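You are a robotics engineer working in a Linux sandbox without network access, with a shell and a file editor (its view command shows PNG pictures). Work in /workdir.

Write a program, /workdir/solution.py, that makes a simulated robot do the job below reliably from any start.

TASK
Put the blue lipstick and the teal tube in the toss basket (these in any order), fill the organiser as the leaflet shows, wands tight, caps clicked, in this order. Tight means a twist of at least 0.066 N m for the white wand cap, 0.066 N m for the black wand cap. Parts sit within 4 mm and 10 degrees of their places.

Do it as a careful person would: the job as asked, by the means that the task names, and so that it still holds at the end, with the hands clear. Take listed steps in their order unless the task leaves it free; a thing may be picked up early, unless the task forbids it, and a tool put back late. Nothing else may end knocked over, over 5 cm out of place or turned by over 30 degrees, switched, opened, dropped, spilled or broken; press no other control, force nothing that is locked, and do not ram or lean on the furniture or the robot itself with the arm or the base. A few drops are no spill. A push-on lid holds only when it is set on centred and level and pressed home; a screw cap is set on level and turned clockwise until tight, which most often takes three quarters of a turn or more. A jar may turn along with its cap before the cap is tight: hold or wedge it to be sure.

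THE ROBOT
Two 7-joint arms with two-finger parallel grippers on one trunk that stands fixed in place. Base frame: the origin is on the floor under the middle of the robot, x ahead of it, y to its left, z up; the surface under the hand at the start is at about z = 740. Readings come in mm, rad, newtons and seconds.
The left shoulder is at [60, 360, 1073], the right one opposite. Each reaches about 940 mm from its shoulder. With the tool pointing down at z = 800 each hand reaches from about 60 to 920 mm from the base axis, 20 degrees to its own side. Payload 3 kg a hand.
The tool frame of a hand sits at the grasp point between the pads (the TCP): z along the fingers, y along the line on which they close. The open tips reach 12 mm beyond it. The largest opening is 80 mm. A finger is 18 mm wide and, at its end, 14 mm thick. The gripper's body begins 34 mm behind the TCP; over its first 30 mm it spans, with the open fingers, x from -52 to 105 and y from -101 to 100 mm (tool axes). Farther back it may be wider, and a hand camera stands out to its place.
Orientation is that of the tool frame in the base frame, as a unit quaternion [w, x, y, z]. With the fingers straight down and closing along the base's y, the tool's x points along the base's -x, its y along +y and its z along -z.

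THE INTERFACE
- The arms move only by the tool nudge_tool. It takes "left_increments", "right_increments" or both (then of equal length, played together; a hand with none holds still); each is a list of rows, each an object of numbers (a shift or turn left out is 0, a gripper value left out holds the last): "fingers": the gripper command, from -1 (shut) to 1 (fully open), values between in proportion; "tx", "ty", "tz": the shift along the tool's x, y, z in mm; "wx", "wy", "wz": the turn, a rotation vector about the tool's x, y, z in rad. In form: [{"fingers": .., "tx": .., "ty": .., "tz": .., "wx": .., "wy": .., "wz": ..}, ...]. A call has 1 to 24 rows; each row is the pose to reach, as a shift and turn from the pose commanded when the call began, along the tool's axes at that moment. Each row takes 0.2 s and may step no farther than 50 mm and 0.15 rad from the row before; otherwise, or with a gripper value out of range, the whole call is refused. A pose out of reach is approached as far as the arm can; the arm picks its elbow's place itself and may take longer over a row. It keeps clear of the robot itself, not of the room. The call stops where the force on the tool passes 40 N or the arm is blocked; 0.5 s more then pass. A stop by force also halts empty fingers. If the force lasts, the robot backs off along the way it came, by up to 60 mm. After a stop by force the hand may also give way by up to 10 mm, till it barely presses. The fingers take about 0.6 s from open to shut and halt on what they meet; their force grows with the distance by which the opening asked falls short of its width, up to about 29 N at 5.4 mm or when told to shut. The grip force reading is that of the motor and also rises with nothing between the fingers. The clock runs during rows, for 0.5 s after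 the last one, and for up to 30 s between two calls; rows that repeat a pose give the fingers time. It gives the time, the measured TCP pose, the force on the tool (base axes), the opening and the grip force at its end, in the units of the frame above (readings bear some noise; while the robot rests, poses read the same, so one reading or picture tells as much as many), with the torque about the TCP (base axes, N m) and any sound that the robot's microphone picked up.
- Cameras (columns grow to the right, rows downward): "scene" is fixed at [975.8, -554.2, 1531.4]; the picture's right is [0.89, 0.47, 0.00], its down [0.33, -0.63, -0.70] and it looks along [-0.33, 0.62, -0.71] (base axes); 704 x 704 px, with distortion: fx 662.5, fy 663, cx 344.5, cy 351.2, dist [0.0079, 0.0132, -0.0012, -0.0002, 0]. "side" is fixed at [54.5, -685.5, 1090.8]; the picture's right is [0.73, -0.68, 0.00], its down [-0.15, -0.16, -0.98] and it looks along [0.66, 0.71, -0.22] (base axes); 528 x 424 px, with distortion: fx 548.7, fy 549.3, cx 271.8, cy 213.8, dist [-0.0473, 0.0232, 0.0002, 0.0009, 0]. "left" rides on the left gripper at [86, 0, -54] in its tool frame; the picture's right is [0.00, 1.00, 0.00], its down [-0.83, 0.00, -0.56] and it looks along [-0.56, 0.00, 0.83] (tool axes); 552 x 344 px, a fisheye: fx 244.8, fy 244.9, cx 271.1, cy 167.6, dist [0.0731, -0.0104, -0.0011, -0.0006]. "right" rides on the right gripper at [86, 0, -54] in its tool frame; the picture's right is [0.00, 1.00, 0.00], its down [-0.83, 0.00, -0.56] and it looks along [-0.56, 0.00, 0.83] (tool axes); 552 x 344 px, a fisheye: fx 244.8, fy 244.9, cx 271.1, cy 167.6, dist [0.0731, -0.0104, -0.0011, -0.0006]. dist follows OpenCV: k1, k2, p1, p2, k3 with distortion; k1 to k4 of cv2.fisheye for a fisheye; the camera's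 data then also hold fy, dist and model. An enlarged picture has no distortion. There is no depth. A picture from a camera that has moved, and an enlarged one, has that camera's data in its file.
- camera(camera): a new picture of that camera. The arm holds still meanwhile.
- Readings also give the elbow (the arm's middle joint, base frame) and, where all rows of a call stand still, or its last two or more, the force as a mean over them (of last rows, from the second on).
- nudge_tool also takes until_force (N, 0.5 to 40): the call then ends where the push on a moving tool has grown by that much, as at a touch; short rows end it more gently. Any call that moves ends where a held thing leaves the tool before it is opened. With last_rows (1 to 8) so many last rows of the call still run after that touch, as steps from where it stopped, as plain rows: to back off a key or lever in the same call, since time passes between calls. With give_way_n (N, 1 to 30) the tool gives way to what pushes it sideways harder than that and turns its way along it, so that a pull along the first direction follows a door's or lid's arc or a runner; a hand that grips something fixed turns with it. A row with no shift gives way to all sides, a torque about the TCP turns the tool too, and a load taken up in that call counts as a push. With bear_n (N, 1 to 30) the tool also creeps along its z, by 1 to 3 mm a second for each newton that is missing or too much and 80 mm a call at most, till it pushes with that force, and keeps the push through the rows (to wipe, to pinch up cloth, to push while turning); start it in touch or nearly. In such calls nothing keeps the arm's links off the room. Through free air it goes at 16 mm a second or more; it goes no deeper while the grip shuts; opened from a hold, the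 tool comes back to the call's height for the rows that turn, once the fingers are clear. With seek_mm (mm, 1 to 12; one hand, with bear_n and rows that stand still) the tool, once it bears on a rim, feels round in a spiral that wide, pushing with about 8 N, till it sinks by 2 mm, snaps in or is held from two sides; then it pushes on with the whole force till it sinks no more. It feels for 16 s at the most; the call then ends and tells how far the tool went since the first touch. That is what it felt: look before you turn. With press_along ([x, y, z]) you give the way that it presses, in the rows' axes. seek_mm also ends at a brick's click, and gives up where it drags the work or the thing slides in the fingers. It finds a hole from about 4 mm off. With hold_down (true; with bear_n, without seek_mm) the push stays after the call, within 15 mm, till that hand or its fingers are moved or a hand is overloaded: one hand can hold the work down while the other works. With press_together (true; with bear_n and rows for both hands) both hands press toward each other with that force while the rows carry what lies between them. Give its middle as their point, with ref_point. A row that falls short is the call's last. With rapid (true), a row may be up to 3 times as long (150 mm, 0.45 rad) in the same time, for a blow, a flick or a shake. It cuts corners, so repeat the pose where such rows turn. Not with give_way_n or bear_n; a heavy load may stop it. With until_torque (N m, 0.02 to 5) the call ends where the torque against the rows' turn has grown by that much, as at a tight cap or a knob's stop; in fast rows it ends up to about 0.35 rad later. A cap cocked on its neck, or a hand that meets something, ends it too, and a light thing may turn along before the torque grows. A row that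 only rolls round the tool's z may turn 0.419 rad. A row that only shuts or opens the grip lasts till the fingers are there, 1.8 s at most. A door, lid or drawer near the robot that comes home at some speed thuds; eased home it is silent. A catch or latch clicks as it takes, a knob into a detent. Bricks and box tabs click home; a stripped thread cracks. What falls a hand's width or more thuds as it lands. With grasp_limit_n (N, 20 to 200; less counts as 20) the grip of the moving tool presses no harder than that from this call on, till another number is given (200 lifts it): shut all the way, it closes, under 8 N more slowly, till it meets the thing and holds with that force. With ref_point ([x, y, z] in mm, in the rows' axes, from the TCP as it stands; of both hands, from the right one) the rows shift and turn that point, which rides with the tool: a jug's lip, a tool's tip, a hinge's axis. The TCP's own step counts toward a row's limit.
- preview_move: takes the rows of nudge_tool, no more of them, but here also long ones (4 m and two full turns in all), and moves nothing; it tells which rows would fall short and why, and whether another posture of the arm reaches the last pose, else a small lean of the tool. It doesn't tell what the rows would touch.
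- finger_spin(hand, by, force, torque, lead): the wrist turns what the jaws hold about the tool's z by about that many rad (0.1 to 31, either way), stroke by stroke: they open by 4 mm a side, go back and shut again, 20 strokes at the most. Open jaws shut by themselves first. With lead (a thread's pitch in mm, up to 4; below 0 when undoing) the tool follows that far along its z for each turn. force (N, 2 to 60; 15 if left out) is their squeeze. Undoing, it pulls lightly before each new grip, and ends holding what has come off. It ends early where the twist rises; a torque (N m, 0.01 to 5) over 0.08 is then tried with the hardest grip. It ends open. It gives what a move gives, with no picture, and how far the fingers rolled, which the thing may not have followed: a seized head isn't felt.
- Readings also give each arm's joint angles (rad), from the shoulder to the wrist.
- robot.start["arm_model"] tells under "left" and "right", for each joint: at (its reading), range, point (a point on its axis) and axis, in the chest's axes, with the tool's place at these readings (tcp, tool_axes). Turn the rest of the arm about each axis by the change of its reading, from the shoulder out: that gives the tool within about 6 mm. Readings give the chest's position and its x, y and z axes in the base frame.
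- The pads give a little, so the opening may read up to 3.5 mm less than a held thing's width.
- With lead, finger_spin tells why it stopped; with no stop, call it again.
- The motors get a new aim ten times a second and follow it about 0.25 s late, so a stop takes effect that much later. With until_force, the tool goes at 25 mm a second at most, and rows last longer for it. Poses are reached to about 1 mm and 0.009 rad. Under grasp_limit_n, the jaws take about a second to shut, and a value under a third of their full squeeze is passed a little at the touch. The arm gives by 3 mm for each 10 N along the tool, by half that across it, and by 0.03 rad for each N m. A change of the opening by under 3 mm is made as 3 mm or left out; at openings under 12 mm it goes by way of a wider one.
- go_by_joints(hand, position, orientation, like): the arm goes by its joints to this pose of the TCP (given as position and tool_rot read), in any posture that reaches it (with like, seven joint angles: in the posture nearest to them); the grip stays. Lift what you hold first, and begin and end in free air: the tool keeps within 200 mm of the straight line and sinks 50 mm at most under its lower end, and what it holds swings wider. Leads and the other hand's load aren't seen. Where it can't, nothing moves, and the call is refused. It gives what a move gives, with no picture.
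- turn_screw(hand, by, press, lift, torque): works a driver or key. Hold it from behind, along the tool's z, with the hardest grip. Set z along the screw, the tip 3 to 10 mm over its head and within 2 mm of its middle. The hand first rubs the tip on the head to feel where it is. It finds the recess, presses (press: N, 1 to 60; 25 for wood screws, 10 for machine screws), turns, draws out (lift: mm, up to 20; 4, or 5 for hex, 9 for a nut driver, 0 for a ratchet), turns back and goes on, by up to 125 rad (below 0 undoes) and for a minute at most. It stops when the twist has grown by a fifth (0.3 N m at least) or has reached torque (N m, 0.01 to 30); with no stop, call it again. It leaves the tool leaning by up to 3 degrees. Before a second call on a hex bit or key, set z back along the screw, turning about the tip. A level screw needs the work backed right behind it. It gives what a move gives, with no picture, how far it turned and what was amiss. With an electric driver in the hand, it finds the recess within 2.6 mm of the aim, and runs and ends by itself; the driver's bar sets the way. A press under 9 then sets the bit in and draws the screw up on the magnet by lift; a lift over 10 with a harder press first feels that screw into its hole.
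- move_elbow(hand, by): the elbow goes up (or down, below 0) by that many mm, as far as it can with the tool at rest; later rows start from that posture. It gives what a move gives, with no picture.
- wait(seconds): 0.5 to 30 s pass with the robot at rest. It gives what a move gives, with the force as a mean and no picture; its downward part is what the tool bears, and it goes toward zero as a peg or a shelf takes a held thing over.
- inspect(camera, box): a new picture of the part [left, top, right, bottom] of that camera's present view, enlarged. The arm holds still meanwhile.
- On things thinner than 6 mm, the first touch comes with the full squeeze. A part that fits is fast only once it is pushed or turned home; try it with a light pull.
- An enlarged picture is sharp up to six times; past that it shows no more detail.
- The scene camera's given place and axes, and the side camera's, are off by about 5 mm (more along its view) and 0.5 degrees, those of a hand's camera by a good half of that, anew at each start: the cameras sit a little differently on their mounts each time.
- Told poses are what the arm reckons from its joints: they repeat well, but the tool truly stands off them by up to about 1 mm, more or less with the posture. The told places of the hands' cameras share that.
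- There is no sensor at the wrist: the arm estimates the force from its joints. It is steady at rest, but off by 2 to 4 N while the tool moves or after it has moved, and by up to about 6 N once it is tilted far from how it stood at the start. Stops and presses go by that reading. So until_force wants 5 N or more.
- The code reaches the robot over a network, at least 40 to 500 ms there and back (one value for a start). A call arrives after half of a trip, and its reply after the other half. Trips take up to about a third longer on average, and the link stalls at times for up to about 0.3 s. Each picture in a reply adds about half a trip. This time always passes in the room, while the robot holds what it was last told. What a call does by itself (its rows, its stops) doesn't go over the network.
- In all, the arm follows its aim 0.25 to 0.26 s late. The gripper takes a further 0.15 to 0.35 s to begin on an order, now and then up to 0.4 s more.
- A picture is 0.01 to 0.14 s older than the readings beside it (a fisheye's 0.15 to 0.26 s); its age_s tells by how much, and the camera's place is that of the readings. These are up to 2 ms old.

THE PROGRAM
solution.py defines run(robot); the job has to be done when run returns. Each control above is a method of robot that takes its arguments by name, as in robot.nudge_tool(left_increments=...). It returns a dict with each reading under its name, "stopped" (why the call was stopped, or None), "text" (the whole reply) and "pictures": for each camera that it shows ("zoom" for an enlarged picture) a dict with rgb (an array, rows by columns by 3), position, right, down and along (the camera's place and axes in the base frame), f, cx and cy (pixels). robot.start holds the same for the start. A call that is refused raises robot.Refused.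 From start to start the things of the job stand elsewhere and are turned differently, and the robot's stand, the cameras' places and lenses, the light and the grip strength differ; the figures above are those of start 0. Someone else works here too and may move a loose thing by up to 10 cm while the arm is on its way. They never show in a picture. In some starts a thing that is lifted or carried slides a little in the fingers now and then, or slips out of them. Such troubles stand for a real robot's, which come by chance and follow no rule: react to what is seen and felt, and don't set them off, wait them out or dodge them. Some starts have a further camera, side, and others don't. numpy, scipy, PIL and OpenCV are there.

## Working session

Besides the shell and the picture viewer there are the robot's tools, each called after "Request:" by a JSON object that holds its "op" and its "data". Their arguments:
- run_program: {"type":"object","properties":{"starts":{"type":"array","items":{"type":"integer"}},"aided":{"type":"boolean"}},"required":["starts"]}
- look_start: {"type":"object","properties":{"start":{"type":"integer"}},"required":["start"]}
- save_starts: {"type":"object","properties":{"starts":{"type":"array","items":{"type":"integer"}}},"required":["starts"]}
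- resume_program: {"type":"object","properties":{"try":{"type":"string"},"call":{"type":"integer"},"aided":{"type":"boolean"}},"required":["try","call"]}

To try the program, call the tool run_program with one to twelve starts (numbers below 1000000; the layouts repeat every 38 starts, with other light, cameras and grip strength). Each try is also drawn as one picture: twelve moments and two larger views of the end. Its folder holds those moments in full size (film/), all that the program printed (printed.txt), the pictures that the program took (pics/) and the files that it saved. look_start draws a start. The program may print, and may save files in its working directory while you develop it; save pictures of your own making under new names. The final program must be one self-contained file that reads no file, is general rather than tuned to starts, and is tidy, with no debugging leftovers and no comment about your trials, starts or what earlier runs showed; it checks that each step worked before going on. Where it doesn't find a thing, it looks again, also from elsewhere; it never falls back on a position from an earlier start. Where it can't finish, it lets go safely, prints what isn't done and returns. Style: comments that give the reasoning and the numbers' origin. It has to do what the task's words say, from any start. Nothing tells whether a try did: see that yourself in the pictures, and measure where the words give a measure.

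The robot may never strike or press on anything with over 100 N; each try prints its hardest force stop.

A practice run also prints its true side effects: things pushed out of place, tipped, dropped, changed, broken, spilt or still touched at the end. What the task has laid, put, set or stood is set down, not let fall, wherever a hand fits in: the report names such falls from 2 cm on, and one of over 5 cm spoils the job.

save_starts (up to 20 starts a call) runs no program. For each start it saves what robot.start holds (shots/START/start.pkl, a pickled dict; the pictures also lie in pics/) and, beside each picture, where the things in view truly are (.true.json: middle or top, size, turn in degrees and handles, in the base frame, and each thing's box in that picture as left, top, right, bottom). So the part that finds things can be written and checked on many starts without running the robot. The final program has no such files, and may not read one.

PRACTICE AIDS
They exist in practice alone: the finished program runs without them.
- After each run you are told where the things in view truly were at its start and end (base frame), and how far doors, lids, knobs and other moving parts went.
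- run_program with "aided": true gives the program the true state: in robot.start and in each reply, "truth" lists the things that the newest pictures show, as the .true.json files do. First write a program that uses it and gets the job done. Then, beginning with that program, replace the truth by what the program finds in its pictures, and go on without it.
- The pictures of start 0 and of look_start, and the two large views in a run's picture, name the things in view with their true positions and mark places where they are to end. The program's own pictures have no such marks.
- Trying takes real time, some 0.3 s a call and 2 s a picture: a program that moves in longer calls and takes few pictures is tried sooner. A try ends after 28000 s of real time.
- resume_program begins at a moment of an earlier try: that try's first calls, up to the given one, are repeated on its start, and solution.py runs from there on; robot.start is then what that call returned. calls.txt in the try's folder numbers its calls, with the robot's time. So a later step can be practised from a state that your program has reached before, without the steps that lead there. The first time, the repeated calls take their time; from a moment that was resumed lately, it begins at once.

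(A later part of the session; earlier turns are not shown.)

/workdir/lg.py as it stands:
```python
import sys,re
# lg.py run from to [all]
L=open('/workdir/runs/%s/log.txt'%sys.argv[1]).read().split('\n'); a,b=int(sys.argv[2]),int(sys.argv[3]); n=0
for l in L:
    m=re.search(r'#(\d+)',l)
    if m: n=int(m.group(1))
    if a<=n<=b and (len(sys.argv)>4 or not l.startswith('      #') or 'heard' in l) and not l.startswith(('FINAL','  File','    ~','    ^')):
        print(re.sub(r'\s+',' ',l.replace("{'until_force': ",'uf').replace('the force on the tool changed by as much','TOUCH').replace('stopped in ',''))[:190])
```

Request:
{"op": "run_program", "data": {"starts": [79,80,82,85,86,87,89,94], "aided": true}}

```text
start 79: the program ran to its end; ended at 1258 s after 784 calls; force stops 0; side effects: none; picture: runs/027_start79/film.png
truly, at the start (base frame, mm): blue lipstick middle [433.0, -22.0, 770.0], turned 109.0 degrees; toss basket top [608.0, -315.0, 742.0], turned -90.0 degrees; teal tube middle [725.0, 250.0, 781.0], turned -53.0 degrees; marble organiser middle [601.0, -49.0, 755.0], turned -179.0 degrees; gold satin lipstick middle [544.0, 354.0, 774.0], turned -108.0 degrees; black satin lipstick middle [747.0, -19.0, 774.0], turned -163.0 degrees; red satin lipstick middle [544.0, 81.0, 774.0], turned 150.0 degrees; green satin lipstick middle [677.0, 97.0, 778.0], turned -68.0 degrees; pink lip cream middle [483.0, 32.0, 773.0], turned -35.0 degrees; orange lip cream middle [652.0, -135.0, 789.0], turned -76.0 degrees; purple lip cream middle [686.0, -291.0, 773.0], turned -23.0 degrees; brown lip cream middle [594.0, -183.0, 789.0], turned -90.0 degrees; gold lipstick cap middle [441.0, 188.0, 762.0], turned -174.0 degrees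; black lipstick cap middle [481.0, -119.0, 762.0], turned -115.0 degrees; red lipstick cap middle [529.0, 164.0, 762.0], turned 154.0 degrees; white wand cap middle [700.0, -193.0, 795.0], turned -93.0 degrees
truly, at the end (base frame, mm): blue lipstick middle [608.0, -290.0, 772.0], turned 118.0 degrees; toss basket top [608.0, -315.0, 742.0], turned -90.0 degrees; teal tube middle [609.0, -339.0, 783.0], turned -130.0 degrees; marble organiser middle [601.0, -49.0, 755.0], turned -179.0 degrees; gold satin lipstick middle [661.0, -30.0, 784.0], turned 169.0 degrees; black satin lipstick middle [620.0, -28.0, 784.0], turned 108.0 degrees; red satin lipstick middle [581.0, -29.0, 784.0], turned 108.0 degrees; green satin lipstick middle [541.0, -30.0, 788.0], turned -93.0 degrees; pink lip cream middle [661.0, -75.0, 783.0], turned -90.0 degrees; orange lip cream middle [621.0, -74.0, 799.0], turned -89.0 degrees; purple lip cream middle [581.0, -76.0, 783.0], turned -90.0 degrees; brown lip cream middle [540.0, -76.0, 799.0], turned -89.0 degrees; gold lipstick cap middle [661.0, -30.0, 804.0], turned 158.0 degrees; black lipstick cap middle [620.0, -28.0, 804.0], turned 26.0 degrees; red lipstick cap middle [581.0, -29.0, 804.0], turned -173.0 degrees; white wand cap middle [661.0, -75.0, 805.0], turned -2.0 degrees
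All is in its place.
done 15/15 calls 784 real 1456 cpu 122

start 80: the program ran to its end; ended at 1392 s after 881 calls; force stops 0; side effects: none; picture: runs/027_start80/film.png
truly, at the start (base frame, mm): blue lipstick middle [430.0, 259.0, 770.0], turned 55.0 degrees; toss basket top [549.0, -241.0, 742.0], turned -140.0 degrees; teal tube middle [696.0, 194.0, 781.0], turned -67.0 degrees; marble organiser middle [668.0, 19.0, 755.0], turned -94.0 degrees; gold satin lipstick middle [606.0, 394.0, 774.0], turned 158.0 degrees; black satin lipstick middle [528.0, 71.0, 774.0], turned -22.0 degrees; red satin lipstick middle [736.0, -141.0, 774.0], turned -75.0 degrees; green satin lipstick middle [690.0, 298.0, 778.0], turned -96.0 degrees; pink lip cream middle [560.0, -80.0, 773.0], turned -161.0 degrees; orange lip cream middle [691.0, -148.0, 789.0], turned -123.0 degrees; purple lip cream middle [786.0, -212.0, 773.0], turned 89.0 degrees; brown lip cream middle [715.0, -198.0, 789.0], turned -96.0 degrees; gold lipstick cap middle [808.0, 393.0, 762.0], turned -176.0 degrees; black lipstick cap middle [804.0, 7.0, 762.0], turned 45.0 degrees; red lipstick cap middle [775.0, 295.0, 762.0], turned -77.0 degrees; white wand cap middle [791.0, -87.0, 795.0], turned -82.0 degrees
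truly, at the end (base frame, mm): blue lipstick middle [568.0, -226.0, 772.0], turned 12.0 degrees; toss basket top [549.0, -241.0, 742.0], turned -140.0 degrees; teal tube middle [529.0, -256.0, 783.0], turned -94.0 degrees; marble organiser middle [668.0, 19.0, 755.0], turned -94.0 degrees; gold satin lipstick middle [651.0, 80.0, 784.0], turned 36.0 degrees; black satin lipstick middle [649.0, 40.0, 784.0], turned 37.0 degrees; red satin lipstick middle [647.0, 0.0, 784.0], turned -123.0 degrees; green satin lipstick middle [644.0, -39.0, 788.0], turned -56.0 degrees; pink lip cream middle [698.0, 77.0, 783.0], turned 175.0 degrees; orange lip cream middle [696.0, 37.0, 799.0], turned 176.0 degrees; purple lip cream middle [693.0, -3.0, 783.0], turned 84.0 degrees; brown lip cream middle [690.0, -42.0, 799.0], turned -95.0 degrees; gold lipstick cap middle [651.0, 80.0, 804.0], turned -152.0 degrees; black lipstick cap middle [649.0, 40.0, 804.0], turned 0.0 degrees; red lipstick cap middle [647.0, 0.0, 804.0], turned -78.0 degrees; white wand cap middle [698.0, 77.0, 805.0], turned 85.0 degrees
Looking again: the blue lipstick slipped out of the fingers.
All is in its place.
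done 15/15 calls 881 real 1603 cpu 161

start 82: the program ran to its end; ended at 1374 s after 742 calls; force stops 0; side effects: none; picture: runs/027_start82/film.png
truly, at the start (base frame, mm): blue lipstick middle [552.0, 61.0, 770.0], turned 39.0 degrees; toss basket top [608.0, -215.0, 742.0], turned -90.0 degrees; teal tube middle [580.0, 274.0, 781.0], turned -58.0 degrees; marble organiser middle [684.0, 99.0, 755.0], turned 7.0 degrees; gold satin lipstick middle [723.0, 318.0, 774.0], turned -62.0 degrees; black satin lipstick middle [598.0, 189.0, 774.0], turned -100.0 degrees; red satin lipstick middle [481.0, 52.0, 774.0], turned 59.0 degrees; green satin lipstick middle [678.0, 238.0, 778.0], turned -59.0 degrees; pink lip cream middle [478.0, 143.0, 773.0], turned 18.0 degrees; orange lip cream middle [560.0, -55.0, 789.0], turned -97.0 degrees; purple lip cream middle [522.0, -167.0, 773.0], turned 41.0 degrees; brown lip cream middle [667.0, 10.0, 789.0], turned -101.0 degrees; gold lipstick cap middle [845.0, 382.0, 762.0], turned -85.0 degrees; black lipstick cap middle [802.0, 467.0, 762.0], turned 12.0 degrees; red lipstick cap middle [565.0, 374.0, 762.0], turned 124.0 degrees; white wand cap middle [720.0, -57.0, 795.0], turned -93.0 degrees
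truly, at the end (base frame, mm): blue lipstick middle [608.0, -190.0, 772.0], turned 90.0 degrees; toss basket top [608.0, -215.0, 742.0], turned -90.0 degrees; teal tube middle [608.0, -238.0, 783.0], turned -73.0 degrees; marble organiser middle [684.0, 99.0, 755.0], turned 7.0 degrees; gold satin lipstick middle [627.0, 72.0, 784.0], turned -91.0 degrees; black satin lipstick middle [667.0, 77.0, 784.0], turned 25.0 degrees; red satin lipstick middle [706.0, 82.0, 784.0], turned 67.0 degrees; green satin lipstick middle [746.0, 87.0, 788.0], turned -58.0 degrees; pink lip cream middle [622.0, 117.0, 783.0], turned 6.0 degrees; orange lip cream middle [661.0, 122.0, 799.0], turned -82.0 degrees; purple lip cream middle [701.0, 127.0, 783.0], turned -84.0 degrees; brown lip cream middle [741.0, 133.0, 799.0], turned 7.0 degrees; gold lipstick cap middle [627.0, 72.0, 804.0], turned -1.0 degrees; black lipstick cap middle [667.0, 77.0, 804.0], turned 14.0 degrees; red lipstick cap middle [706.0, 82.0, 804.0], turned 137.0 degrees; white wand cap middle [622.0, 117.0, 805.0], turned 6.0 degrees
All is in its place.
done 15/15 calls 742 real 1467 cpu 102

start 85: the program ran to its end; ended at 1447 s after 834 calls; force stops 0; side effects: none; picture: runs/027_start85/film.png
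truly, at the start (base frame, mm): blue lipstick middle [577.0, 231.0, 770.0], turned 176.0 degrees; toss basket top [608.0, -265.0, 742.0], turned -90.0 degrees; teal tube middle [734.0, 361.0, 781.0], turned -95.0 degrees; marble organiser middle [685.0, 61.0, 755.0], turned -83.0 degrees; gold satin lipstick middle [752.0, 424.0, 774.0], turned -81.0 degrees; black satin lipstick middle [692.0, 191.0, 774.0], turned -24.0 degrees; red satin lipstick middle [625.0, 283.0, 774.0], turned 160.0 degrees; green satin lipstick middle [501.0, 128.0, 778.0], turned 51.0 degrees; pink lip cream middle [776.0, -162.0, 773.0], turned -132.0 degrees; orange lip cream middle [702.0, -63.0, 789.0], turned -77.0 degrees; purple lip cream middle [768.0, -110.0, 773.0], turned 66.0 degrees; brown lip cream middle [536.0, -46.0, 789.0], turned -103.0 degrees; gold lipstick cap middle [589.0, 93.0, 762.0], turned -119.0 degrees; black lipstick cap middle [531.0, 323.0, 762.0], turned -79.0 degrees; red lipstick cap middle [576.0, 153.0, 762.0], turned -163.0 degrees; white wand cap middle [713.0, -122.0, 795.0], turned -89.0 degrees
truly, at the end (base frame, mm): blue lipstick middle [608.0, -239.0, 772.0], turned 73.0 degrees; toss basket top [608.0, -265.0, 742.0], turned -90.0 degrees; teal tube middle [607.0, -288.0, 783.0], turned -133.0 degrees; marble organiser middle [685.0, 61.0, 755.0], turned -83.0 degrees; gold satin lipstick middle [658.0, 119.0, 784.0], turned -164.0 degrees; black satin lipstick middle [663.0, 79.0, 784.0], turned 82.0 degrees; red satin lipstick middle [667.0, 39.0, 784.0], turned -110.0 degrees; green satin lipstick middle [672.0, -1.0, 788.0], turned -32.0 degrees; pink lip cream middle [705.0, 123.0, 783.0], turned 5.0 degrees; orange lip cream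 middle [708.0, 83.0, 799.0], turned -84.0 degrees; purple lip cream middle [713.0, 45.0, 783.0], turned -84.0 degrees; brown lip cream middle [718.0, 6.0, 799.0], turned -83.0 degrees; gold lipstick cap middle [658.0, 119.0, 804.0], turned -85.0 degrees; black lipstick cap middle [663.0, 79.0, 804.0], turned -69.0 degrees; red lipstick cap middle [667.0, 39.0, 804.0], turned -170.0 degrees; white wand cap middle [705.0, 123.0, 805.0], turned 95.0 degrees
All is in its place.
done 15/15 calls 834 real 1552 cpu 167

start 86: the program ran to its end; ended at 2132 s after 910 calls; force stops 0; side effects: toss basket was pushed out of place; toss basket is still touched; picture: runs/027_start86/film.png
truly, at the start (base frame, mm): blue lipstick middle [729.0, 288.0, 770.0], turned -57.0 degrees; toss basket top [788.0, -182.0, 742.0], turned 168.0 degrees; teal tube middle [825.0, 337.0, 781.0], turned -37.0 degrees; marble organiser middle [600.0, 122.0, 755.0], turned 171.0 degrees; gold satin lipstick middle [452.0, 245.0, 774.0], turned 81.0 degrees; black satin lipstick middle [801.0, 173.0, 774.0], turned 54.0 degrees; red satin lipstick middle [823.0, 224.0, 774.0], turned -144.0 degrees; green satin lipstick middle [769.0, 468.0, 778.0], turned -179.0 degrees; pink lip cream middle [520.0, -109.0, 773.0], turned 147.0 degrees; orange lip cream middle [600.0, 29.0, 789.0], turned -66.0 degrees; purple lip cream middle [844.0, 172.0, 773.0], turned 88.0 degrees; brown lip cream middle [588.0, -23.0, 789.0], turned -81.0 degrees; gold lipstick cap middle [619.0, 283.0, 762.0], turned -105.0 degrees; black lipstick cap middle [746.0, 170.0, 762.0], turned -176.0 degrees; red lipstick cap middle [503.0, 315.0, 762.0], turned 19.0 degrees; white wand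 cap middle [754.0, -35.0, 795.0], turned -104.0 degrees
truly, at the end (base frame, mm): blue lipstick middle [729.0, 288.0, 770.0], turned -57.0 degrees; toss basket top [324.0, -493.0, 973.0], turned -1.0 degrees; teal tube middle [351.0, -495.0, 995.0], turned 21.0 degrees; marble organiser middle [600.0, 122.0, 755.0], turned 171.0 degrees; gold satin lipstick middle [452.0, 245.0, 774.0], turned 81.0 degrees; black satin lipstick middle [801.0, 173.0, 774.0], turned 54.0 degrees; red satin lipstick middle [823.0, 224.0, 774.0], turned -144.0 degrees; green satin lipstick middle [769.0, 468.0, 778.0], turned -179.0 degrees; pink lip cream middle [520.0, -109.0, 773.0], turned 147.0 degrees; orange lip cream middle [602.0, 32.0, 789.0], turned -66.0 degrees; purple lip cream middle [844.0, 172.0, 773.0], turned 88.0 degrees; brown lip cream middle [439.0, 55.0, 749.0], turned 90.0 degrees; gold lipstick cap middle [619.0, 283.0, 762.0], turned -105.0 degrees; black lipstick cap middle [746.0, 170.0, 762.0], turned -176.0 degrees; red lipstick cap middle [503.0, 315.0, 762.0], turned 19.0 degrees; white wand cap middle [755.0, -35.0, 795.0], turned -109.0 degrees
Looking again: the teal tube slipped out of the fingers.
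Looking again: the teal tube is not seen in the basket.
Looking again: the teal tube is not found.
Looking again: the right arm fell short of a pose.
Looking again: the right arm fell short of a pose.
Looking again: the right arm fell short of a pose.
Looking again: the right arm fell short of a pose.
Not done: teal tube, blue lipstick, pink lip cream, orange lip cream, purple lip cream, brown lip cream, white wand cap, black wand cap, gold lipstick, black lipstick, red lipstick, green lipstick, gold cap, black cap, red cap.
done 0/15 calls 910 real 2230 cpu 362

start 87: the program ran to its end; ended at 1978 s after 1043 calls; force stops 0; side effects: none; picture: runs/027_start87/film.png
truly, at the start (base frame, mm): blue lipstick middle [759.0, 287.0, 770.0], turned 94.0 degrees; toss basket top [679.0, -236.0, 742.0], turned 19.0 degrees; teal tube middle [673.0, 390.0, 781.0], turned -53.0 degrees; marble organiser middle [542.0, 52.0, 755.0], turned -39.0 degrees; gold satin lipstick middle [622.0, 215.0, 774.0], turned 180.0 degrees; black satin lipstick middle [679.0, 254.0, 774.0], turned -168.0 degrees; red satin lipstick middle [548.0, 227.0, 774.0], turned -92.0 degrees; green satin lipstick middle [686.0, 178.0, 778.0], turned -122.0 degrees; pink lip cream middle [757.0, -84.0, 773.0], turned 51.0 degrees; orange lip cream middle [697.0, 11.0, 789.0], turned -60.0 degrees; purple lip cream middle [763.0, -12.0, 773.0], turned 126.0 degrees; brown lip cream middle [567.0, -152.0, 789.0], turned -97.0 degrees; gold lipstick cap middle [770.0, 79.0, 762.0], turned -150.0 degrees; black lipstick cap middle [764.0, 376.0, 762.0], turned 91.0 degrees; red lipstick cap middle [399.0, 145.0, 762.0], turned 128.0 degrees; white wand cap middle [685.0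, -52.0, 795.0], turned -88.0 degrees
truly, at the end (base frame, mm): blue lipstick middle [702.0, -225.0, 772.0], turned 146.0 degrees; toss basket top [679.0, -236.0, 742.0], turned 19.0 degrees; teal tube middle [656.0, -243.0, 783.0], turned 150.0 degrees; marble organiser middle [542.0, 52.0, 755.0], turned -39.0 degrees; gold satin lipstick middle [483.0, 74.0, 784.0], turned -176.0 degrees; black satin lipstick middle [512.0, 49.0, 784.0], turned 28.0 degrees; red satin lipstick middle [544.0, 24.0, 784.0], turned -103.0 degrees; green satin lipstick middle [576.0, -1.0, 788.0], turned -132.0 degrees; pink lip cream middle [512.0, 110.0, 783.0], turned -40.0 degrees; orange lip cream middle [543.0, 84.0, 799.0], turned -39.0 degrees; purple lip cream middle [574.0, 59.0, 783.0], turned -131.0 degrees; brown lip cream middle [605.0, 34.0, 799.0], turned -39.0 degrees; gold lipstick cap middle [483.0, 74.0, 804.0], turned -137.0 degrees; black lipstick cap middle [512.0, 49.0, 804.0], turned 58.0 degrees; red lipstick cap middle [544.0, 24.0, 804.0], turned 111.0 degrees; white wand cap middle [512.0, 110.0, 805.0], turned 138.0 degrees
Looking again: the blue lipstick slipped out of the fingers.
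Looking again: the blue lipstick slipped out of the fingers.
Looking again: the blue lipstick slipped out of the fingers.
All is in its place.
done 15/15 calls 1043 real 1939 cpu 288

start 89: the program ran to its end; ended at 1438 s after 765 calls; force stops 0; side effects: none; picture: runs/027_start89/film.png
truly, at the start (base frame, mm): blue lipstick middle [666.0, 479.0, 770.0], turned 80.0 degrees; toss basket top [690.0, -176.0, 742.0], turned 5.0 degrees; teal tube middle [705.0, 334.0, 781.0], turned -83.0 degrees; marble organiser middle [659.0, 111.0, 755.0], turned 172.0 degrees; gold satin lipstick middle [632.0, -12.0, 774.0], turned -28.0 degrees; black satin lipstick middle [829.0, 333.0, 774.0], turned -69.0 degrees; red satin lipstick middle [514.0, 18.0, 774.0], turned -83.0 degrees; green satin lipstick middle [792.0, 221.0, 778.0], turned 131.0 degrees; pink lip cream middle [575.0, 226.0, 773.0], turned -15.0 degrees; orange lip cream middle [602.0, -59.0, 789.0], turned -78.0 degrees; purple lip cream middle [516.0, 125.0, 773.0], turned -5.0 degrees; brown lip cream middle [592.0, -98.0, 789.0], turned -111.0 degrees; gold lipstick cap middle [488.0, 306.0, 762.0], turned -69.0 degrees; black lipstick cap middle [749.0, 223.0, 762.0], turned 173.0 degrees; red lipstick cap middle [754.0, 329.0, 762.0], turned -129.0 degrees; white wand cap middle [776.0, -20.0, 795.0], turned -88.0 degrees
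truly, at the end (base frame, mm): blue lipstick middle [715.0, -175.0, 772.0], turned 1.0 degrees; toss basket top [690.0, -176.0, 742.0], turned 5.0 degrees; teal tube middle [665.0, -178.0, 783.0], turned -18.0 degrees; marble organiser middle [659.0, 111.0, 755.0], turned 172.0 degrees; gold satin lipstick middle [722.0, 122.0, 784.0], turned 169.0 degrees; black satin lipstick middle [682.0, 128.0, 784.0], turned -121.0 degrees; red satin lipstick middle [641.0, 134.0, 784.0], turned -133.0 degrees; green satin lipstick middle [603.0, 140.0, 788.0], turned 69.0 degrees; pink lip cream middle [716.0, 78.0, 783.0], turned -9.0 degrees; orange lip cream middle [676.0, 83.0, 799.0], turned -99.0 degrees; purple lip cream middle [636.0, 89.0, 783.0], turned 81.0 degrees; brown lip cream middle [596.0, 94.0, 799.0], turned -7.0 degrees; gold lipstick cap middle [722.0, 122.0, 804.0], turned -112.0 degrees; black lipstick cap middle [682.0, 128.0, 804.0], turned 147.0 degrees; red lipstick cap middle [641.0, 134.0, 804.0], turned -141.0 degrees; white wand cap middle [716.0, 78.0, 805.0], turned 171.0 degrees
All is in its place.
done 15/15 calls 765 real 1533 cpu 104

start 94: the program ran to its end; ended at 1769 s after 981 calls; force stops 0; side effects: none; picture: runs/027_start94/film.png
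truly, at the start (base frame, mm): blue lipstick middle [565.0, 460.0, 770.0], turned 37.0 degrees; toss basket top [673.0, -174.0, 742.0], turned -172.0 degrees; teal tube middle [680.0, 262.0, 781.0], turned -79.0 degrees; marble organiser middle [687.0, 88.0, 755.0], turned -147.0 degrees; gold satin lipstick middle [506.0, 331.0, 774.0], turned -155.0 degrees; black satin lipstick middle [748.0, 467.0, 774.0], turned 101.0 degrees; red satin lipstick middle [512.0, 219.0, 774.0], turned -118.0 degrees; green satin lipstick middle [753.0, 300.0, 778.0], turned 103.0 degrees; pink lip cream middle [552.0, 114.0, 773.0], turned -21.0 degrees; orange lip cream middle [598.0, -40.0, 789.0], turned -117.0 degrees; purple lip cream middle [533.0, -151.0, 773.0], turned 162.0 degrees; brown lip cream middle [656.0, -54.0, 789.0], turned -93.0 degrees; gold lipstick cap middle [585.0, 276.0, 762.0], turned 163.0 degrees; black lipstick cap middle [553.0, 6.0, 762.0], turned 167.0 degrees; red lipstick cap middle [589.0, 353.0, 762.0], turned -79.0 degrees; white wand cap middle [730.0, -40.0, 795.0], turned -86.0 degrees
truly, at the end (base frame, mm): blue lipstick middle [696.0, -171.0, 772.0], turned 38.0 degrees; toss basket top [673.0, -174.0, 742.0], turned -172.0 degrees; teal tube middle [650.0, -178.0, 783.0], turned -168.0 degrees; marble organiser middle [687.0, 88.0, 755.0], turned -147.0 degrees; gold satin lipstick middle [728.0, 137.0, 784.0], turned -167.0 degrees; black satin lipstick middle [693.0, 115.0, 784.0], turned 35.0 degrees; red satin lipstick middle [660.0, 94.0, 784.0], turned -101.0 degrees; green satin lipstick middle [626.0, 73.0, 788.0], turned 175.0 degrees; pink lip cream middle [752.0, 98.0, 783.0], turned 32.0 degrees; orange lip cream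 middle [719.0, 76.0, 799.0], turned -148.0 degrees; purple lip cream middle [685.0, 55.0, 783.0], turned -133.0 degrees; brown lip cream middle [651.0, 34.0, 799.0], turned -148.0 degrees; gold lipstick cap middle [728.0, 137.0, 804.0], turned 150.0 degrees; black lipstick cap middle [693.0, 115.0, 804.0], turned 69.0 degrees; red lipstick cap middle [660.0, 94.0, 804.0], turned -147.0 degrees; white wand cap middle [752.0, 98.0, 805.0], turned -148.0 degrees
Looking again: the green lipstick slipped out of the fingers.
Looking again: the green lipstick slipped out of the fingers.
Looking again: the red cap slipped out of the fingers.
All is in its place.
done 15/15 calls 981 real 1816 cpu 239
```

```bash
cd /workdir; python lg.py 027_start86 50 420 | cut -c1-230 | head -120
```

```text
 mount right [-0.9 0.8 1.5 -0.7 2.1 3.8] err [ 0.6 -0.8 0. ] dyaw -0 ttilt 0
 mount left [ 2.1 -1.4 0.1 6.5 -2.4 1.1] err [-1.3 0.1 0. ] dyaw -0 ttilt 0
 renew organiser q 0.38 err [-1.2 -0.7 -0. ] dyaw -0 ttilt 0
 renew basket q 0.74 err [-0.5 -0.7 -2. ] dyaw 0 ttilt None
 renew stand q 0.63 
 found [866.2 124. 740. ] missing [] []
== #70 t=121 teal tube
 #73 examine teal tube q 0.40 shift [ 1.1 -0. -0. ] err [-0.7 -0.1 -0. ] dyaw -90 ttilt 0
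 grip teal tube left [824.1 336.9 798. ] yaw -37 tilt 5 cost 2.0
 #77 examine teal tube q 0.54 shift [-0.5 -0.2 0. ] err [-1.4 -0.3 0. ] dyaw -90 ttilt 0
 gripped False 9.9
 put to None [440. -10. 740.] 
 lower (0, 0) above 0.1 tip off [-0.9 0.5] yaw -89 tilt 5 err [-0.2 0.4 0.1] dyaw 89 ttilt 0
 #89 examine teal tube q 0.53 shift [-0.4 -0.9 -0. ] err [-1.3 -0.3 -0. ] dyaw 89 ttilt 0
 #93 examine teal tube q 0.62 shift [ 1.3 -0.1 0. ] err [-0. -0.4 -0. ] dyaw 90 ttilt 0
 grip teal tube right [440. -10.4 798. ] yaw 91 tilt 5 cost 0.5
 #98 examine teal tube q 0.58 shift [-0.4 0.2 0. ] err [-0.4 -0.2 0. ] dyaw 90 ttilt 0
 gripped False 9.8
 put to basket [ 811. -187.5 742. ] 
 #104 r 19 rows [635.9, -106.9, 915.7] y42 F [0.1, 0.3, -0.2] M 0.08 gap 0.0 J 0.1 0.3 -0.2 -0.2 e1330 ['heard: thud', 'row 11 (right hand): the held thing left the tool; the comm']
 ~~ #104 slid teal tube [ -81.7 -11.5 -120.1] tilt 39 expected 0 foot z 857 held 3s
 TROUBLE #104 the teal tube slipped out of the fingers
 !! #105 moved teal tube [573. -53. 778.] -> [562. -32. 746.] tilt 98 yaw -168.0
 renew organiser q 0.35 err [-0.1 -1.1 -0. ] dyaw -0 ttilt 0
 renew basket q 0.78 err [-0.5 -0.7 -2. ] dyaw 0 ttilt None
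 renew stand q 0.70 
 search teal tube 1 {'name': 'teal tube', 'centre': [562.0, -32.0, 746.0], 'size': [27.0, 19.0, 82.0], 'yaw': -168.0, 'tilt': 98, 'foot_top_z': [731.0, 762.0]}
 basket area teal tube 0
 basket area teal tube 0
 basket area teal tube 0
 #171 anyhow teal tube [562.2 -42.8 790. ] 1 q 0.18 lean 169 [560.1 -37.1 776.3] err [-1.9 -5.1 30.3] dyaw -50 ttilt 98
 #184 anyhow teal tube [570. -44. 750.] 0 q 0.64 lean 98 [561.8 -32.7 746.6] err [-0.2 -0.7 0.6] dyaw 90 ttilt 98
 searched teal tube None err [-0.2 -0.7 0.6] dyaw 90 ttilt 98
 found [866.2 124. 740. ] missing [] [('teal tube', None, 'lean 98', 'err [-0.2 -0.7 0.6] dyaw 90 ttilt 98')]
== #184 t=384 teal tube
 #187 examine brown lip cream q 0.78 shift [ 0.9 -0.4 -0. ] err [ 0.6 -1. 0. ] dyaw -2 ttilt 0
 grip brown lip cream right [588.6 -24. 830. ] yaw 97 tilt 0 cost 0.2
 #191 examine brown lip cream q 0.74 shift [-0.2 0. -0. ] err [ 0.4 -1. 0. ] dyaw 0 ttilt 0
 gripped True 18.4
 put to None [440. 0. 740.] 
 lower (0, 0) above 0.2 tip off [ 0. -0.4] yaw 91 tilt -0 err [ 1. -0.4 0.2] dyaw 1 ttilt 0
 #202 examine brown lip cream q 0.71 shift [-0.3 -0.1 -0. ] err [-0.3 -0.5 -0. ] dyaw 1 ttilt 0
 #205 examine teal tube q 0.59 shift [-0. 0.1 0. ] err [-0.2 -0.5 0.6] dyaw 90 ttilt 98
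 grip teal tube right [563.5 -40.6 753. ] yaw 102 tilt 2 cost 6.0
 #209 examine teal tube q 0.67 shift [-0.3 -0. 0. ] err [-0.4 -0.6 0.6] dyaw 90 ttilt 98
 gripped True 20.6
 put to basket [ 827.6 -190.9 777. ] lying
 #218 examine basket q 0.53 shift [-0. 0.2 -0. ] err [-0.5 -0.5 -2. ] dyaw 1 ttilt None
 lower (0, 0) above -8.6 tip off [ 0.2 -0.6] yaw 168 tilt 10 err [-0.3 0. -0.6] dyaw 89 ttilt 90
 !! #222 moved toss basket [ 788. -182. 742.] -> [ 788. -182. 790.] tilt None yaw 168.0
 !! #222 moved teal tube [ 788. -183. 768.] -> [ 788. -182. 816.] tilt 90 yaw -101.0
 !! #223 moved toss basket [ 788. -182. 790.] -> [ 789. -180. 857.] tilt None yaw 60.0
 !! #223 moved teal tube [ 788. -182. 816.] -> [ 792. -176. 883.] tilt 100 yaw 151.0
 basket area teal tube 0
 !! #226 moved teal tube [ 792. -176. 883.] -> [ 795. -181. 883.] tilt 100 yaw 91.0
 basket area teal tube 0
 !! #229 moved toss basket [ 790. -182. 857.] -> [ 786. -180. 857.] tilt None yaw 120.0
 !! #229 moved teal tube [ 795. -181. 883.] -> [ 783. -176. 882.] tilt 100 yaw -149.0
 basket area teal tube 0
 TROUBLE #231 the teal tube is not seen in the basket
 !! #234 moved toss basket [ 786. -180. 857.] -> [ 787. -180. 907.] tilt None yaw 120.0
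 !! #234 moved teal tube [ 783. -176. 882.] -> [ 784. -176. 932.] tilt 100 yaw -149.0
 !! #236 moved toss basket [ 787. -180. 906.] -> [ 331. -499. 997.] tilt None yaw 0.0
 !! #236 moved teal tube [ 784. -176. 932.] -> [ 337. -498. 1023.] tilt 100 yaw 90.0
 !! #249 moved teal tube [ 337. -498. 1022.] -> [ 346. -498. 999.] tilt 109 yaw 92.0
 !! #259 moved teal tube [ 346. -499. 998.] -> [ 463. -325. 969.] tilt 109 yaw 92.0
 !! #263 moved toss basket [ 331. -502. 995.] -> [ 448. -329. 966.] tilt None yaw -1.0
 !! #264 moved toss basket [ 448. -329. 966.] -> [ 678. -330. 966.] tilt None yaw -1.0
 !! #264 moved teal tube [ 463. -326. 969.] -> [ 693. -325. 970.] tilt 109 yaw 91.0
 !! #268 moved toss basket [ 678. -330. 966.] -> [ 721. -206. 965.] tilt None yaw -91.0
 !! #268 moved teal tube [ 692. -326. 970.] -> [ 726. -221. 969.] tilt 109 yaw 1.0
 !! #271 moved toss basket [ 721. -206. 965.] -> [ 730. -204. 965.] tilt None yaw 74.0
 !! #271 moved teal tube [ 726. -221. 969.] -> [ 729. -188. 969.] tilt 109 yaw 166.0
 !! #272 moved teal tube [ 729. -188. 969.] -> [ 725. -188. 969.] tilt 109 yaw -180.0
 !! #276 moved toss basket [ 729. -203. 965.] -> [677. -89. 965.] tilt None yaw -1.0
 !! #276 moved teal tube [ 725. -188. 969.] -> [692. -84. 968.] tilt 109 yaw 91.0
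 !! #280 moved teal tube [692. -84. 968.] -> [462. -85. 968.] tilt 109 yaw 90.0
 renew organiser q 0.37 err [-1.6 -0.6 0. ] dyaw -0 ttilt 0
 renew basket q 0.32 err [ -35. 836.7 -225. ] dyaw 7 ttilt None
 renew stand q 0.42 
 search teal tube 0 {'name': 'teal tube', 'centre': [462.0, -85.0, 968.0], 'size': [27.0, 19.0, 82.0], 'yaw': 90.0, 'tilt': 109, 'foot_top_z': [945.0, 990.0]}
 !! #283 moved toss basket [677. -89. 965.] -> [ 331. -504. 995.] tilt None yaw -1.0
 !! #283 moved teal tube [462. -85. 968.] -> [ 346. -499. 998.] tilt 109 yaw 90.0
 basket area teal tube 0
 basket area teal tube 0
 basket area teal tube 0
 !! #294 moved toss basket [ 331. -506. 995.] -> [ 787. -184. 853.] tilt None yaw 59.0
 !! #294 moved teal tube [ 346. -500. 999.] -> [ 790. -168. 857.] tilt 109 yaw 150.0
 !! #297 moved toss basket [ 787. -184. 853.] -> [ 781. -187. 853.] tilt None yaw -1.0
 !! #297 moved teal tube [ 789. -169. 856.] -> [ 796. -181. 857.] tilt 109 yaw 90.0
 !! #300 moved toss basket [ 781. -187. 853.] -> [ 784. -176. 854.] tilt None yaw 119.0
 !! #300 moved teal tube [ 796. -181. 857.] -> [ 772. -166. 857.] tilt 109 yaw -150.0
 !! #305 moved toss basket [ 784. -176. 853.] -> [ 776. -187. 854.] tilt None yaw -46.0
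 !! #305 moved teal tube [ 771. -166. 856.] -> [ 791. -194. 857.] tilt 109 yaw 45.0
 !! #306 moved teal tube [ 791. -194. 857.] -> [ 787. -196. 856.] tilt 109 yaw 30.0
 #309 anyhow teal tube [ 779.3 -181.2 745.4] 1 q 0.36 lean 173 [ 787.5 -182. 800.1] err [ 0.5 14. -55.9] dyaw 4 ttilt 109
 searched teal tube None NOT FOUND
 search pink lip cream 1 {'name': 'pink lip cream', 'centre': [520.0, -109.0, 773.0], 'size': [19.0, 19.0, 66.0], 'yaw': 147.0, 'tilt': 0, 'foot_top_z': [740.0, 806.0]}
 !! #310 moved toss basket [ 775. -186. 852.] -> [ 331. -506. 993.] tilt None yaw -1.0
 !! #310 moved teal tube [ 787. -196. 856.] -> [ 346. -500. 996.] tilt 109 yaw 90.0
 !! #317 moved toss basket [ 331. -507. 993.] -> [ 328. -496. 973.] tilt None yaw -2.0
 !! #317 moved teal tube [ 346. -501. 996.] -> [ 343. -501. 976.] tilt 109 yaw 88.0
 #323 anyhow pink lip cream [673.5 635.9 772. ] 1 q 0.10 lean 0 [675.3 644.6 773. ] err [155.3 753.6 0. ] dyaw 32 ttilt 0
 !! #325 moved toss basket [ 328. -496. 972.] -> [ 522. -115. 832.] tilt None yaw 58.0
 !! #325 moved teal tube [ 343. -501. 976.] -> [ 533. -104. 836.] tilt 109 yaw 148.0
 !! #328 moved toss basket [ 522. -115. 833.] -> [ 523. -118. 832.] tilt None yaw 118.0
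 !! #328 moved teal tube [ 533. -104. 836.] -> [ 520. -103. 836.] tilt 109 yaw -152.0
 !! #331 moved toss basket [ 523. -118. 832.] -> [ 525. -113. 833.] tilt None yaw -2.0
 !! #331 moved teal tube [ 520. -103. 836.] -> [ 540. -117. 836.] tilt 109 yaw 88.0
 !! #334 moved toss basket [ 525. -113. 833.] -> [ 525. -119. 832.] tilt None yaw 156.0
 !! #334 moved teal tube [ 539. -117. 836.] -> [ 514. -109. 835.] tilt 109 yaw -115.0
 !! #335 moved teal tube [ 514. -109. 835.] -> [ 512. -115. 836.] tilt 109 yaw -93.0
 #337 anyhow pink lip cream [ 526. -116. 760.] 0 q 0.16 lean 0 [ 511.7 -122.8 773. ] err [ -8.3 -13.8 -0. ] dyaw 10 ttilt 0
 !! #338 moved toss basket [ 527. -119. 832.] -> [ 560. -457. 832.] tilt None yaw 28.0
 !! #338 moved teal tube [ 512. -115. 836.] -> [ 576. -454. 835.] tilt 109 yaw 118.0
 !! #342 moved toss basket [ 560. -457. 832.] -> [ 558. -461. 833.] tilt None yaw 88.0
 !! #342 moved teal tube [ 576. -454. 835.] -> [ 563. -446. 836.] tilt 109 yaw 178.0
 !! #345 moved toss basket [ 558. -461. 833.] -> [ 563. -456. 832.] tilt None yaw -32.0
 !! #345 moved teal tube [ 563. -446. 836.] -> [ 573. -468. 835.] tilt 109 yaw 58.0
 !! #348 moved toss basket [ 563. -456. 832.] -> [ 561. -463. 832.] tilt None yaw 133.0
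```

View /workdir/runs/027_start86/film.png

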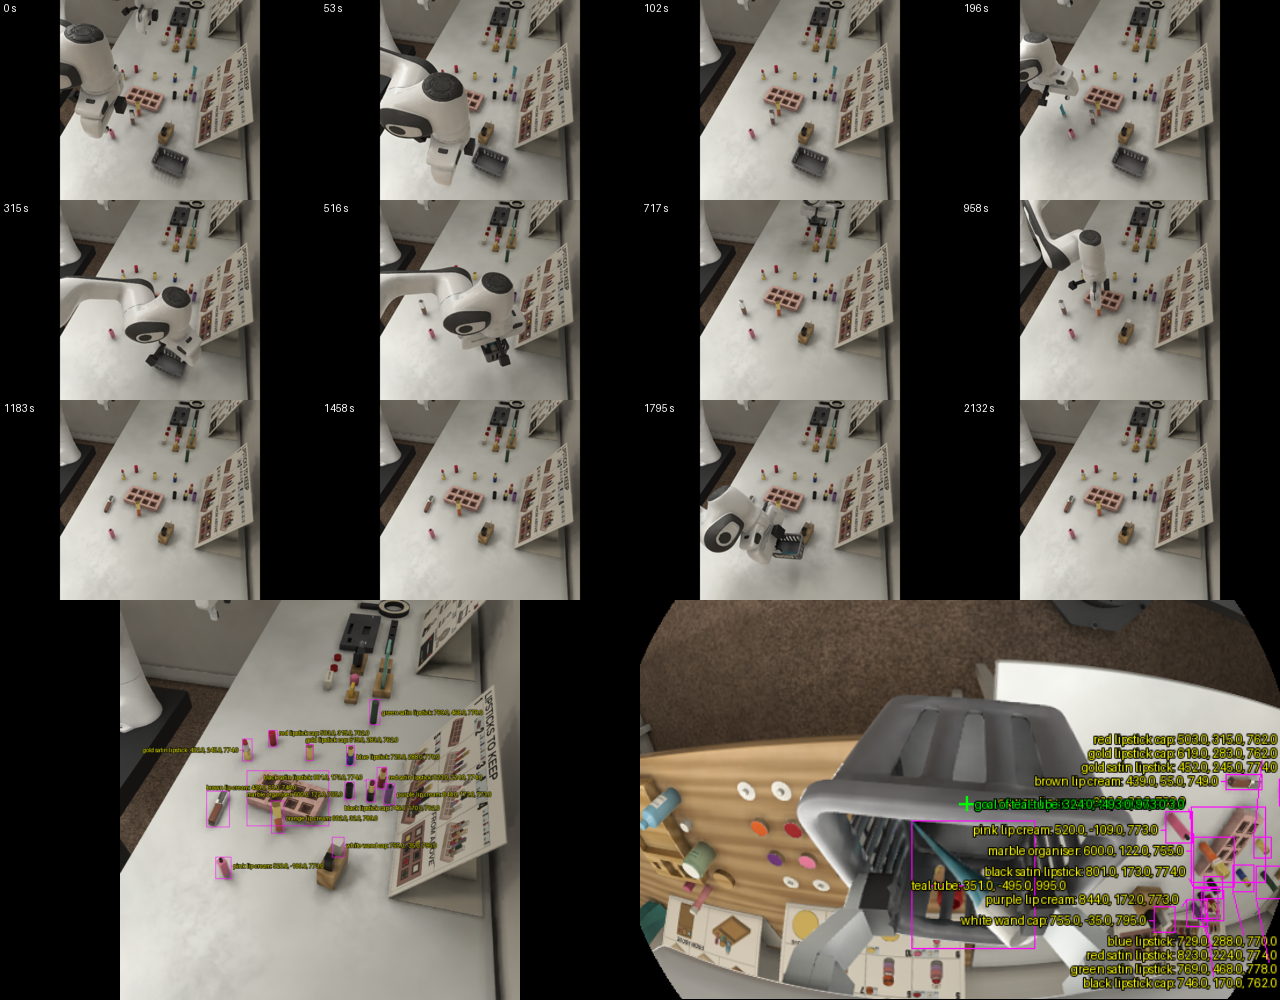

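```bash
cd /workdir; python lg.py 027_start86 209 224 a| cut -c1-230; grep -h "TROUBLE\|!!\|~~\|searched\|drag\|push\|lying" runs/027_start{79,80,82,85,87,89,94}/log.txt | cut -c1-200 | grep -v "moved.*wand cap" | head -80
```

```text
 #209 examine teal tube q 0.67 shift [-0.3 -0. 0. ] err [-0.4 -0.6 0.6] dyaw 90 ttilt 98
 #210 r 1 rows [563.1, -40.9, 784.3] y-258 F [-0.3, -0.9, -0.2] M -0.01 gap 27.4 J -0.0 0.6 -0.6 -0.8 e1264 
 #211 r 7 rows uf8} [564.0, -40.6, 753.5] y-258 F [0.8, -0.2, 0.7] M -0.07 gap 27.4 J -0.0 0.6 -0.7 -0.8 e1243 
 #212 r 3 rows {'grasp_limit_n': 20} f=-1.00 [564.0, -40.6, 753.5] y-258 F [0.8, -0.5, -0.8] M -0.08 gap 20.6 J -0.0 0.6 -0.7 -0.8 e1243 
 gripped True 20.6
 #214 r 3 rows [563.8, -40.6, 773.3] y-258 F [-0.4, -1.7, 0.0] M -0.17 gap 20.6 J -0.0 0.6 -0.7 -0.8 e1255 
 put to basket [ 827.6 -190.9 777. ] lying
 #215 r 16 rows [795.9, -184.8, 871.4] y-192 F [1.2, -0.6, -0.1] M -0.1 gap 20.6 J -0.1 0.7 -0.6 -2.5 e1136 
 #218 examine basket q 0.53 shift [-0. 0.2 -0. ] err [-0.5 -0.5 -2. ] dyaw 1 ttilt None
 #219 r 3 rows [796.7, -184.5, 808.9] y-192 F [0.9, -1.0, -0.2] M 0.04 gap 20.6 J -0.1 0.7 -0.6 -2.5 e1104 
 #220 r 12 rows uf6} [796.7, -184.8, 774.1] y-192 F [0.2, -0.9, 0.9] M -0.07 gap 20.6 J -0.1 0.7 -0.6 -2.5 e1081 
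 lower (0, 0) above -8.6 tip off [ 0.2 -0.6] yaw 168 tilt 10 err [-0.3 0. -0.6] dyaw 89 ttilt 90
 #221 r 3 rows f=-0.33 [796.6, -184.8, 774.2] y-192 F [0.0, -0.9, 1.1] M -0.06 gap 20.8 J -0.1 0.7 -0.6 -2.5 e1081 
 #222 r 5 rows [797.0, -184.2, 822.2] y-192 F [-0.8, -1.8, -0.7] M -0.16 gap 20.8 J -0.1 0.7 -0.6 -2.5 e1111 
 !! #222 moved toss basket [ 788. -182. 742.] -> [ 788. -182. 790.] tilt None yaw 168.0
 !! #222 moved teal tube [ 788. -183. 768.] -> [ 788. -182. 816.] tilt 90 yaw -101.0
 #223 r 20 rows [787.8, -183.4, 890.2] y60 F [0.9, -0.7, -1.1] M -0.05 gap 21.0 J -0.1 0.5 -0.4 -0.6 e1211 
 !! #223 moved toss basket [ 788. -182. 790.] -> [ 789. -180. 857.] tilt None yaw 60.0
 !! #223 moved teal tube [ 788. -182. 816.] -> [ 792. -176. 883.] tilt 100 yaw 151.0
 basket area teal tube 0
  searched purple lip cream None err [-1.3 -1.2 -0. ] dyaw 1 ttilt 0
   ~~ #329 slid white wand cap [1.7 0.6 1. ] tilt 0 expected 0 foot z 765 held 21s
   ~~ #112 slid blue lipstick [ -0.5   0.5 -45.4] tilt 0 expected 0 foot z 787 held 9s
  TROUBLE #112 the blue lipstick slipped out of the fingers
  searched blue lipstick basket err [-0.1  0.5  0.7] dyaw 0 ttilt 0
  TROUBLE #374 the white wand cap is hidden
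  TROUBLE #411 the white wand cap is hidden
   !! #154 moved pink lip cream [430.  -2. 774.] -> [432.   0. 773.] tilt 0 yaw 18.0
   ~~ #84 slid teal tube [-0.2 -0.1 -3.4] tilt 0 expected 0 foot z 865 held 7s
   ~~ #110 slid blue lipstick [  10.   104.8 -107.1] tilt 48 expected 1 foot z 845 held 2s
  TROUBLE #110 the blue lipstick slipped out of the fingers
   !! #111 moved blue lipstick [709. 212. 770.] -> [722. 218. 750.] tilt 90 yaw 105.0
  searched blue lipstick None err [ 1.2  0.5 -0.3] dyaw -0 ttilt 90
  put to None [ 470.  -100.   749.7] lying
   ~~ #217 slid blue lipstick [ 5.5  5.4 -1.3] tilt 90 expected 90 foot z 775 held 1s
  TROUBLE #217 the blue lipstick slipped out of the fingers
  searched blue lipstick None err [-0.3  0.  -0.1] dyaw -0 ttilt 90
   ~~ #301 slid blue lipstick [153.7  19.5  10.7] tilt 98 expected 91 foot z 905 held 2s
  TROUBLE #301 the blue lipstick slipped out of the fingers
   !! #302 moved blue lipstick [ 437. -130.  751.] -> [ 434. -149.  750.] tilt 90 yaw 98.0
  searched blue lipstick None err [-0.4  0.6  0.5] dyaw 0 ttilt 90
   ~~ #441 slid pink lip cream [-0.   4.1 -0.9] tilt 0 expected 0 foot z 862 held 5s
   ~~ #83 slid teal tube [-1.6  0.8 -2.7] tilt 0 expected 0 foot z 864 held 4s
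   ~~ #261 slid white wand cap [ 1.6  0.4 -1.6] tilt 1 expected 0 foot z 865 held 5s
   ~~ #293 slid white wand cap [-2.   0.1  0.4] tilt 1 expected 0 foot z 765 held 12s
   ~~ #318 slid white wand cap [-2.2  0.6  0.4] tilt 1 expected 0 foot z 764 held 14s
   ~~ #339 slid white wand cap [-1.4  1.6  0.4] tilt 0 expected 0 foot z 763 held 9s
   ~~ #343 slid white wand cap [-1.8 -1.5 -0.7] tilt 0 expected 0 foot z 763 held 18s
   ~~ #603 slid green satin lipstick [ -31.3  -19.8 -149. ] tilt 90 expected 0 foot z 861 held 2s
  TROUBLE #603 the green lipstick slipped out of the fingers
  searched green lipstick None err [-0.1 -2.  -0.2] dyaw 0 ttilt 90
  push green lipstick
   !! #669 moved green satin lipstick [612. 136. 750.] -> [582. 121. 750.] tilt 90 yaw 119.0
  pushed err [ 2.5 -2.6 -0.2] dyaw -0 ttilt 90
   !! #681 moved green satin lipstick [582. 121. 750.] -> [579. 131. 750.] tilt 90 yaw 137.0
   ~~ #684 slid green satin lipstick [2.9 1.6 0.6] tilt 2 expected 0 foot z 769 held 5s
  TROUBLE #703 the green lipstick slipped out of the fingers
  searched green lipstick None err [ 1.1 -0.7  0.8] dyaw -0 ttilt 0
   ~~ #851 slid black lipstick cap [-1.8 -1.   0.1] tilt 1 expected 0 foot z 828 held 8s
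   ~~ #884 slid red lipstick cap [ -48.5   -1.  -116.1] tilt 0 expected 0 foot z 855 held 2s
  TROUBLE #884 the red cap slipped out of the fingers
  searched red cap None err [-0.3 -1.3  0. ] dyaw -0 ttilt 0
```

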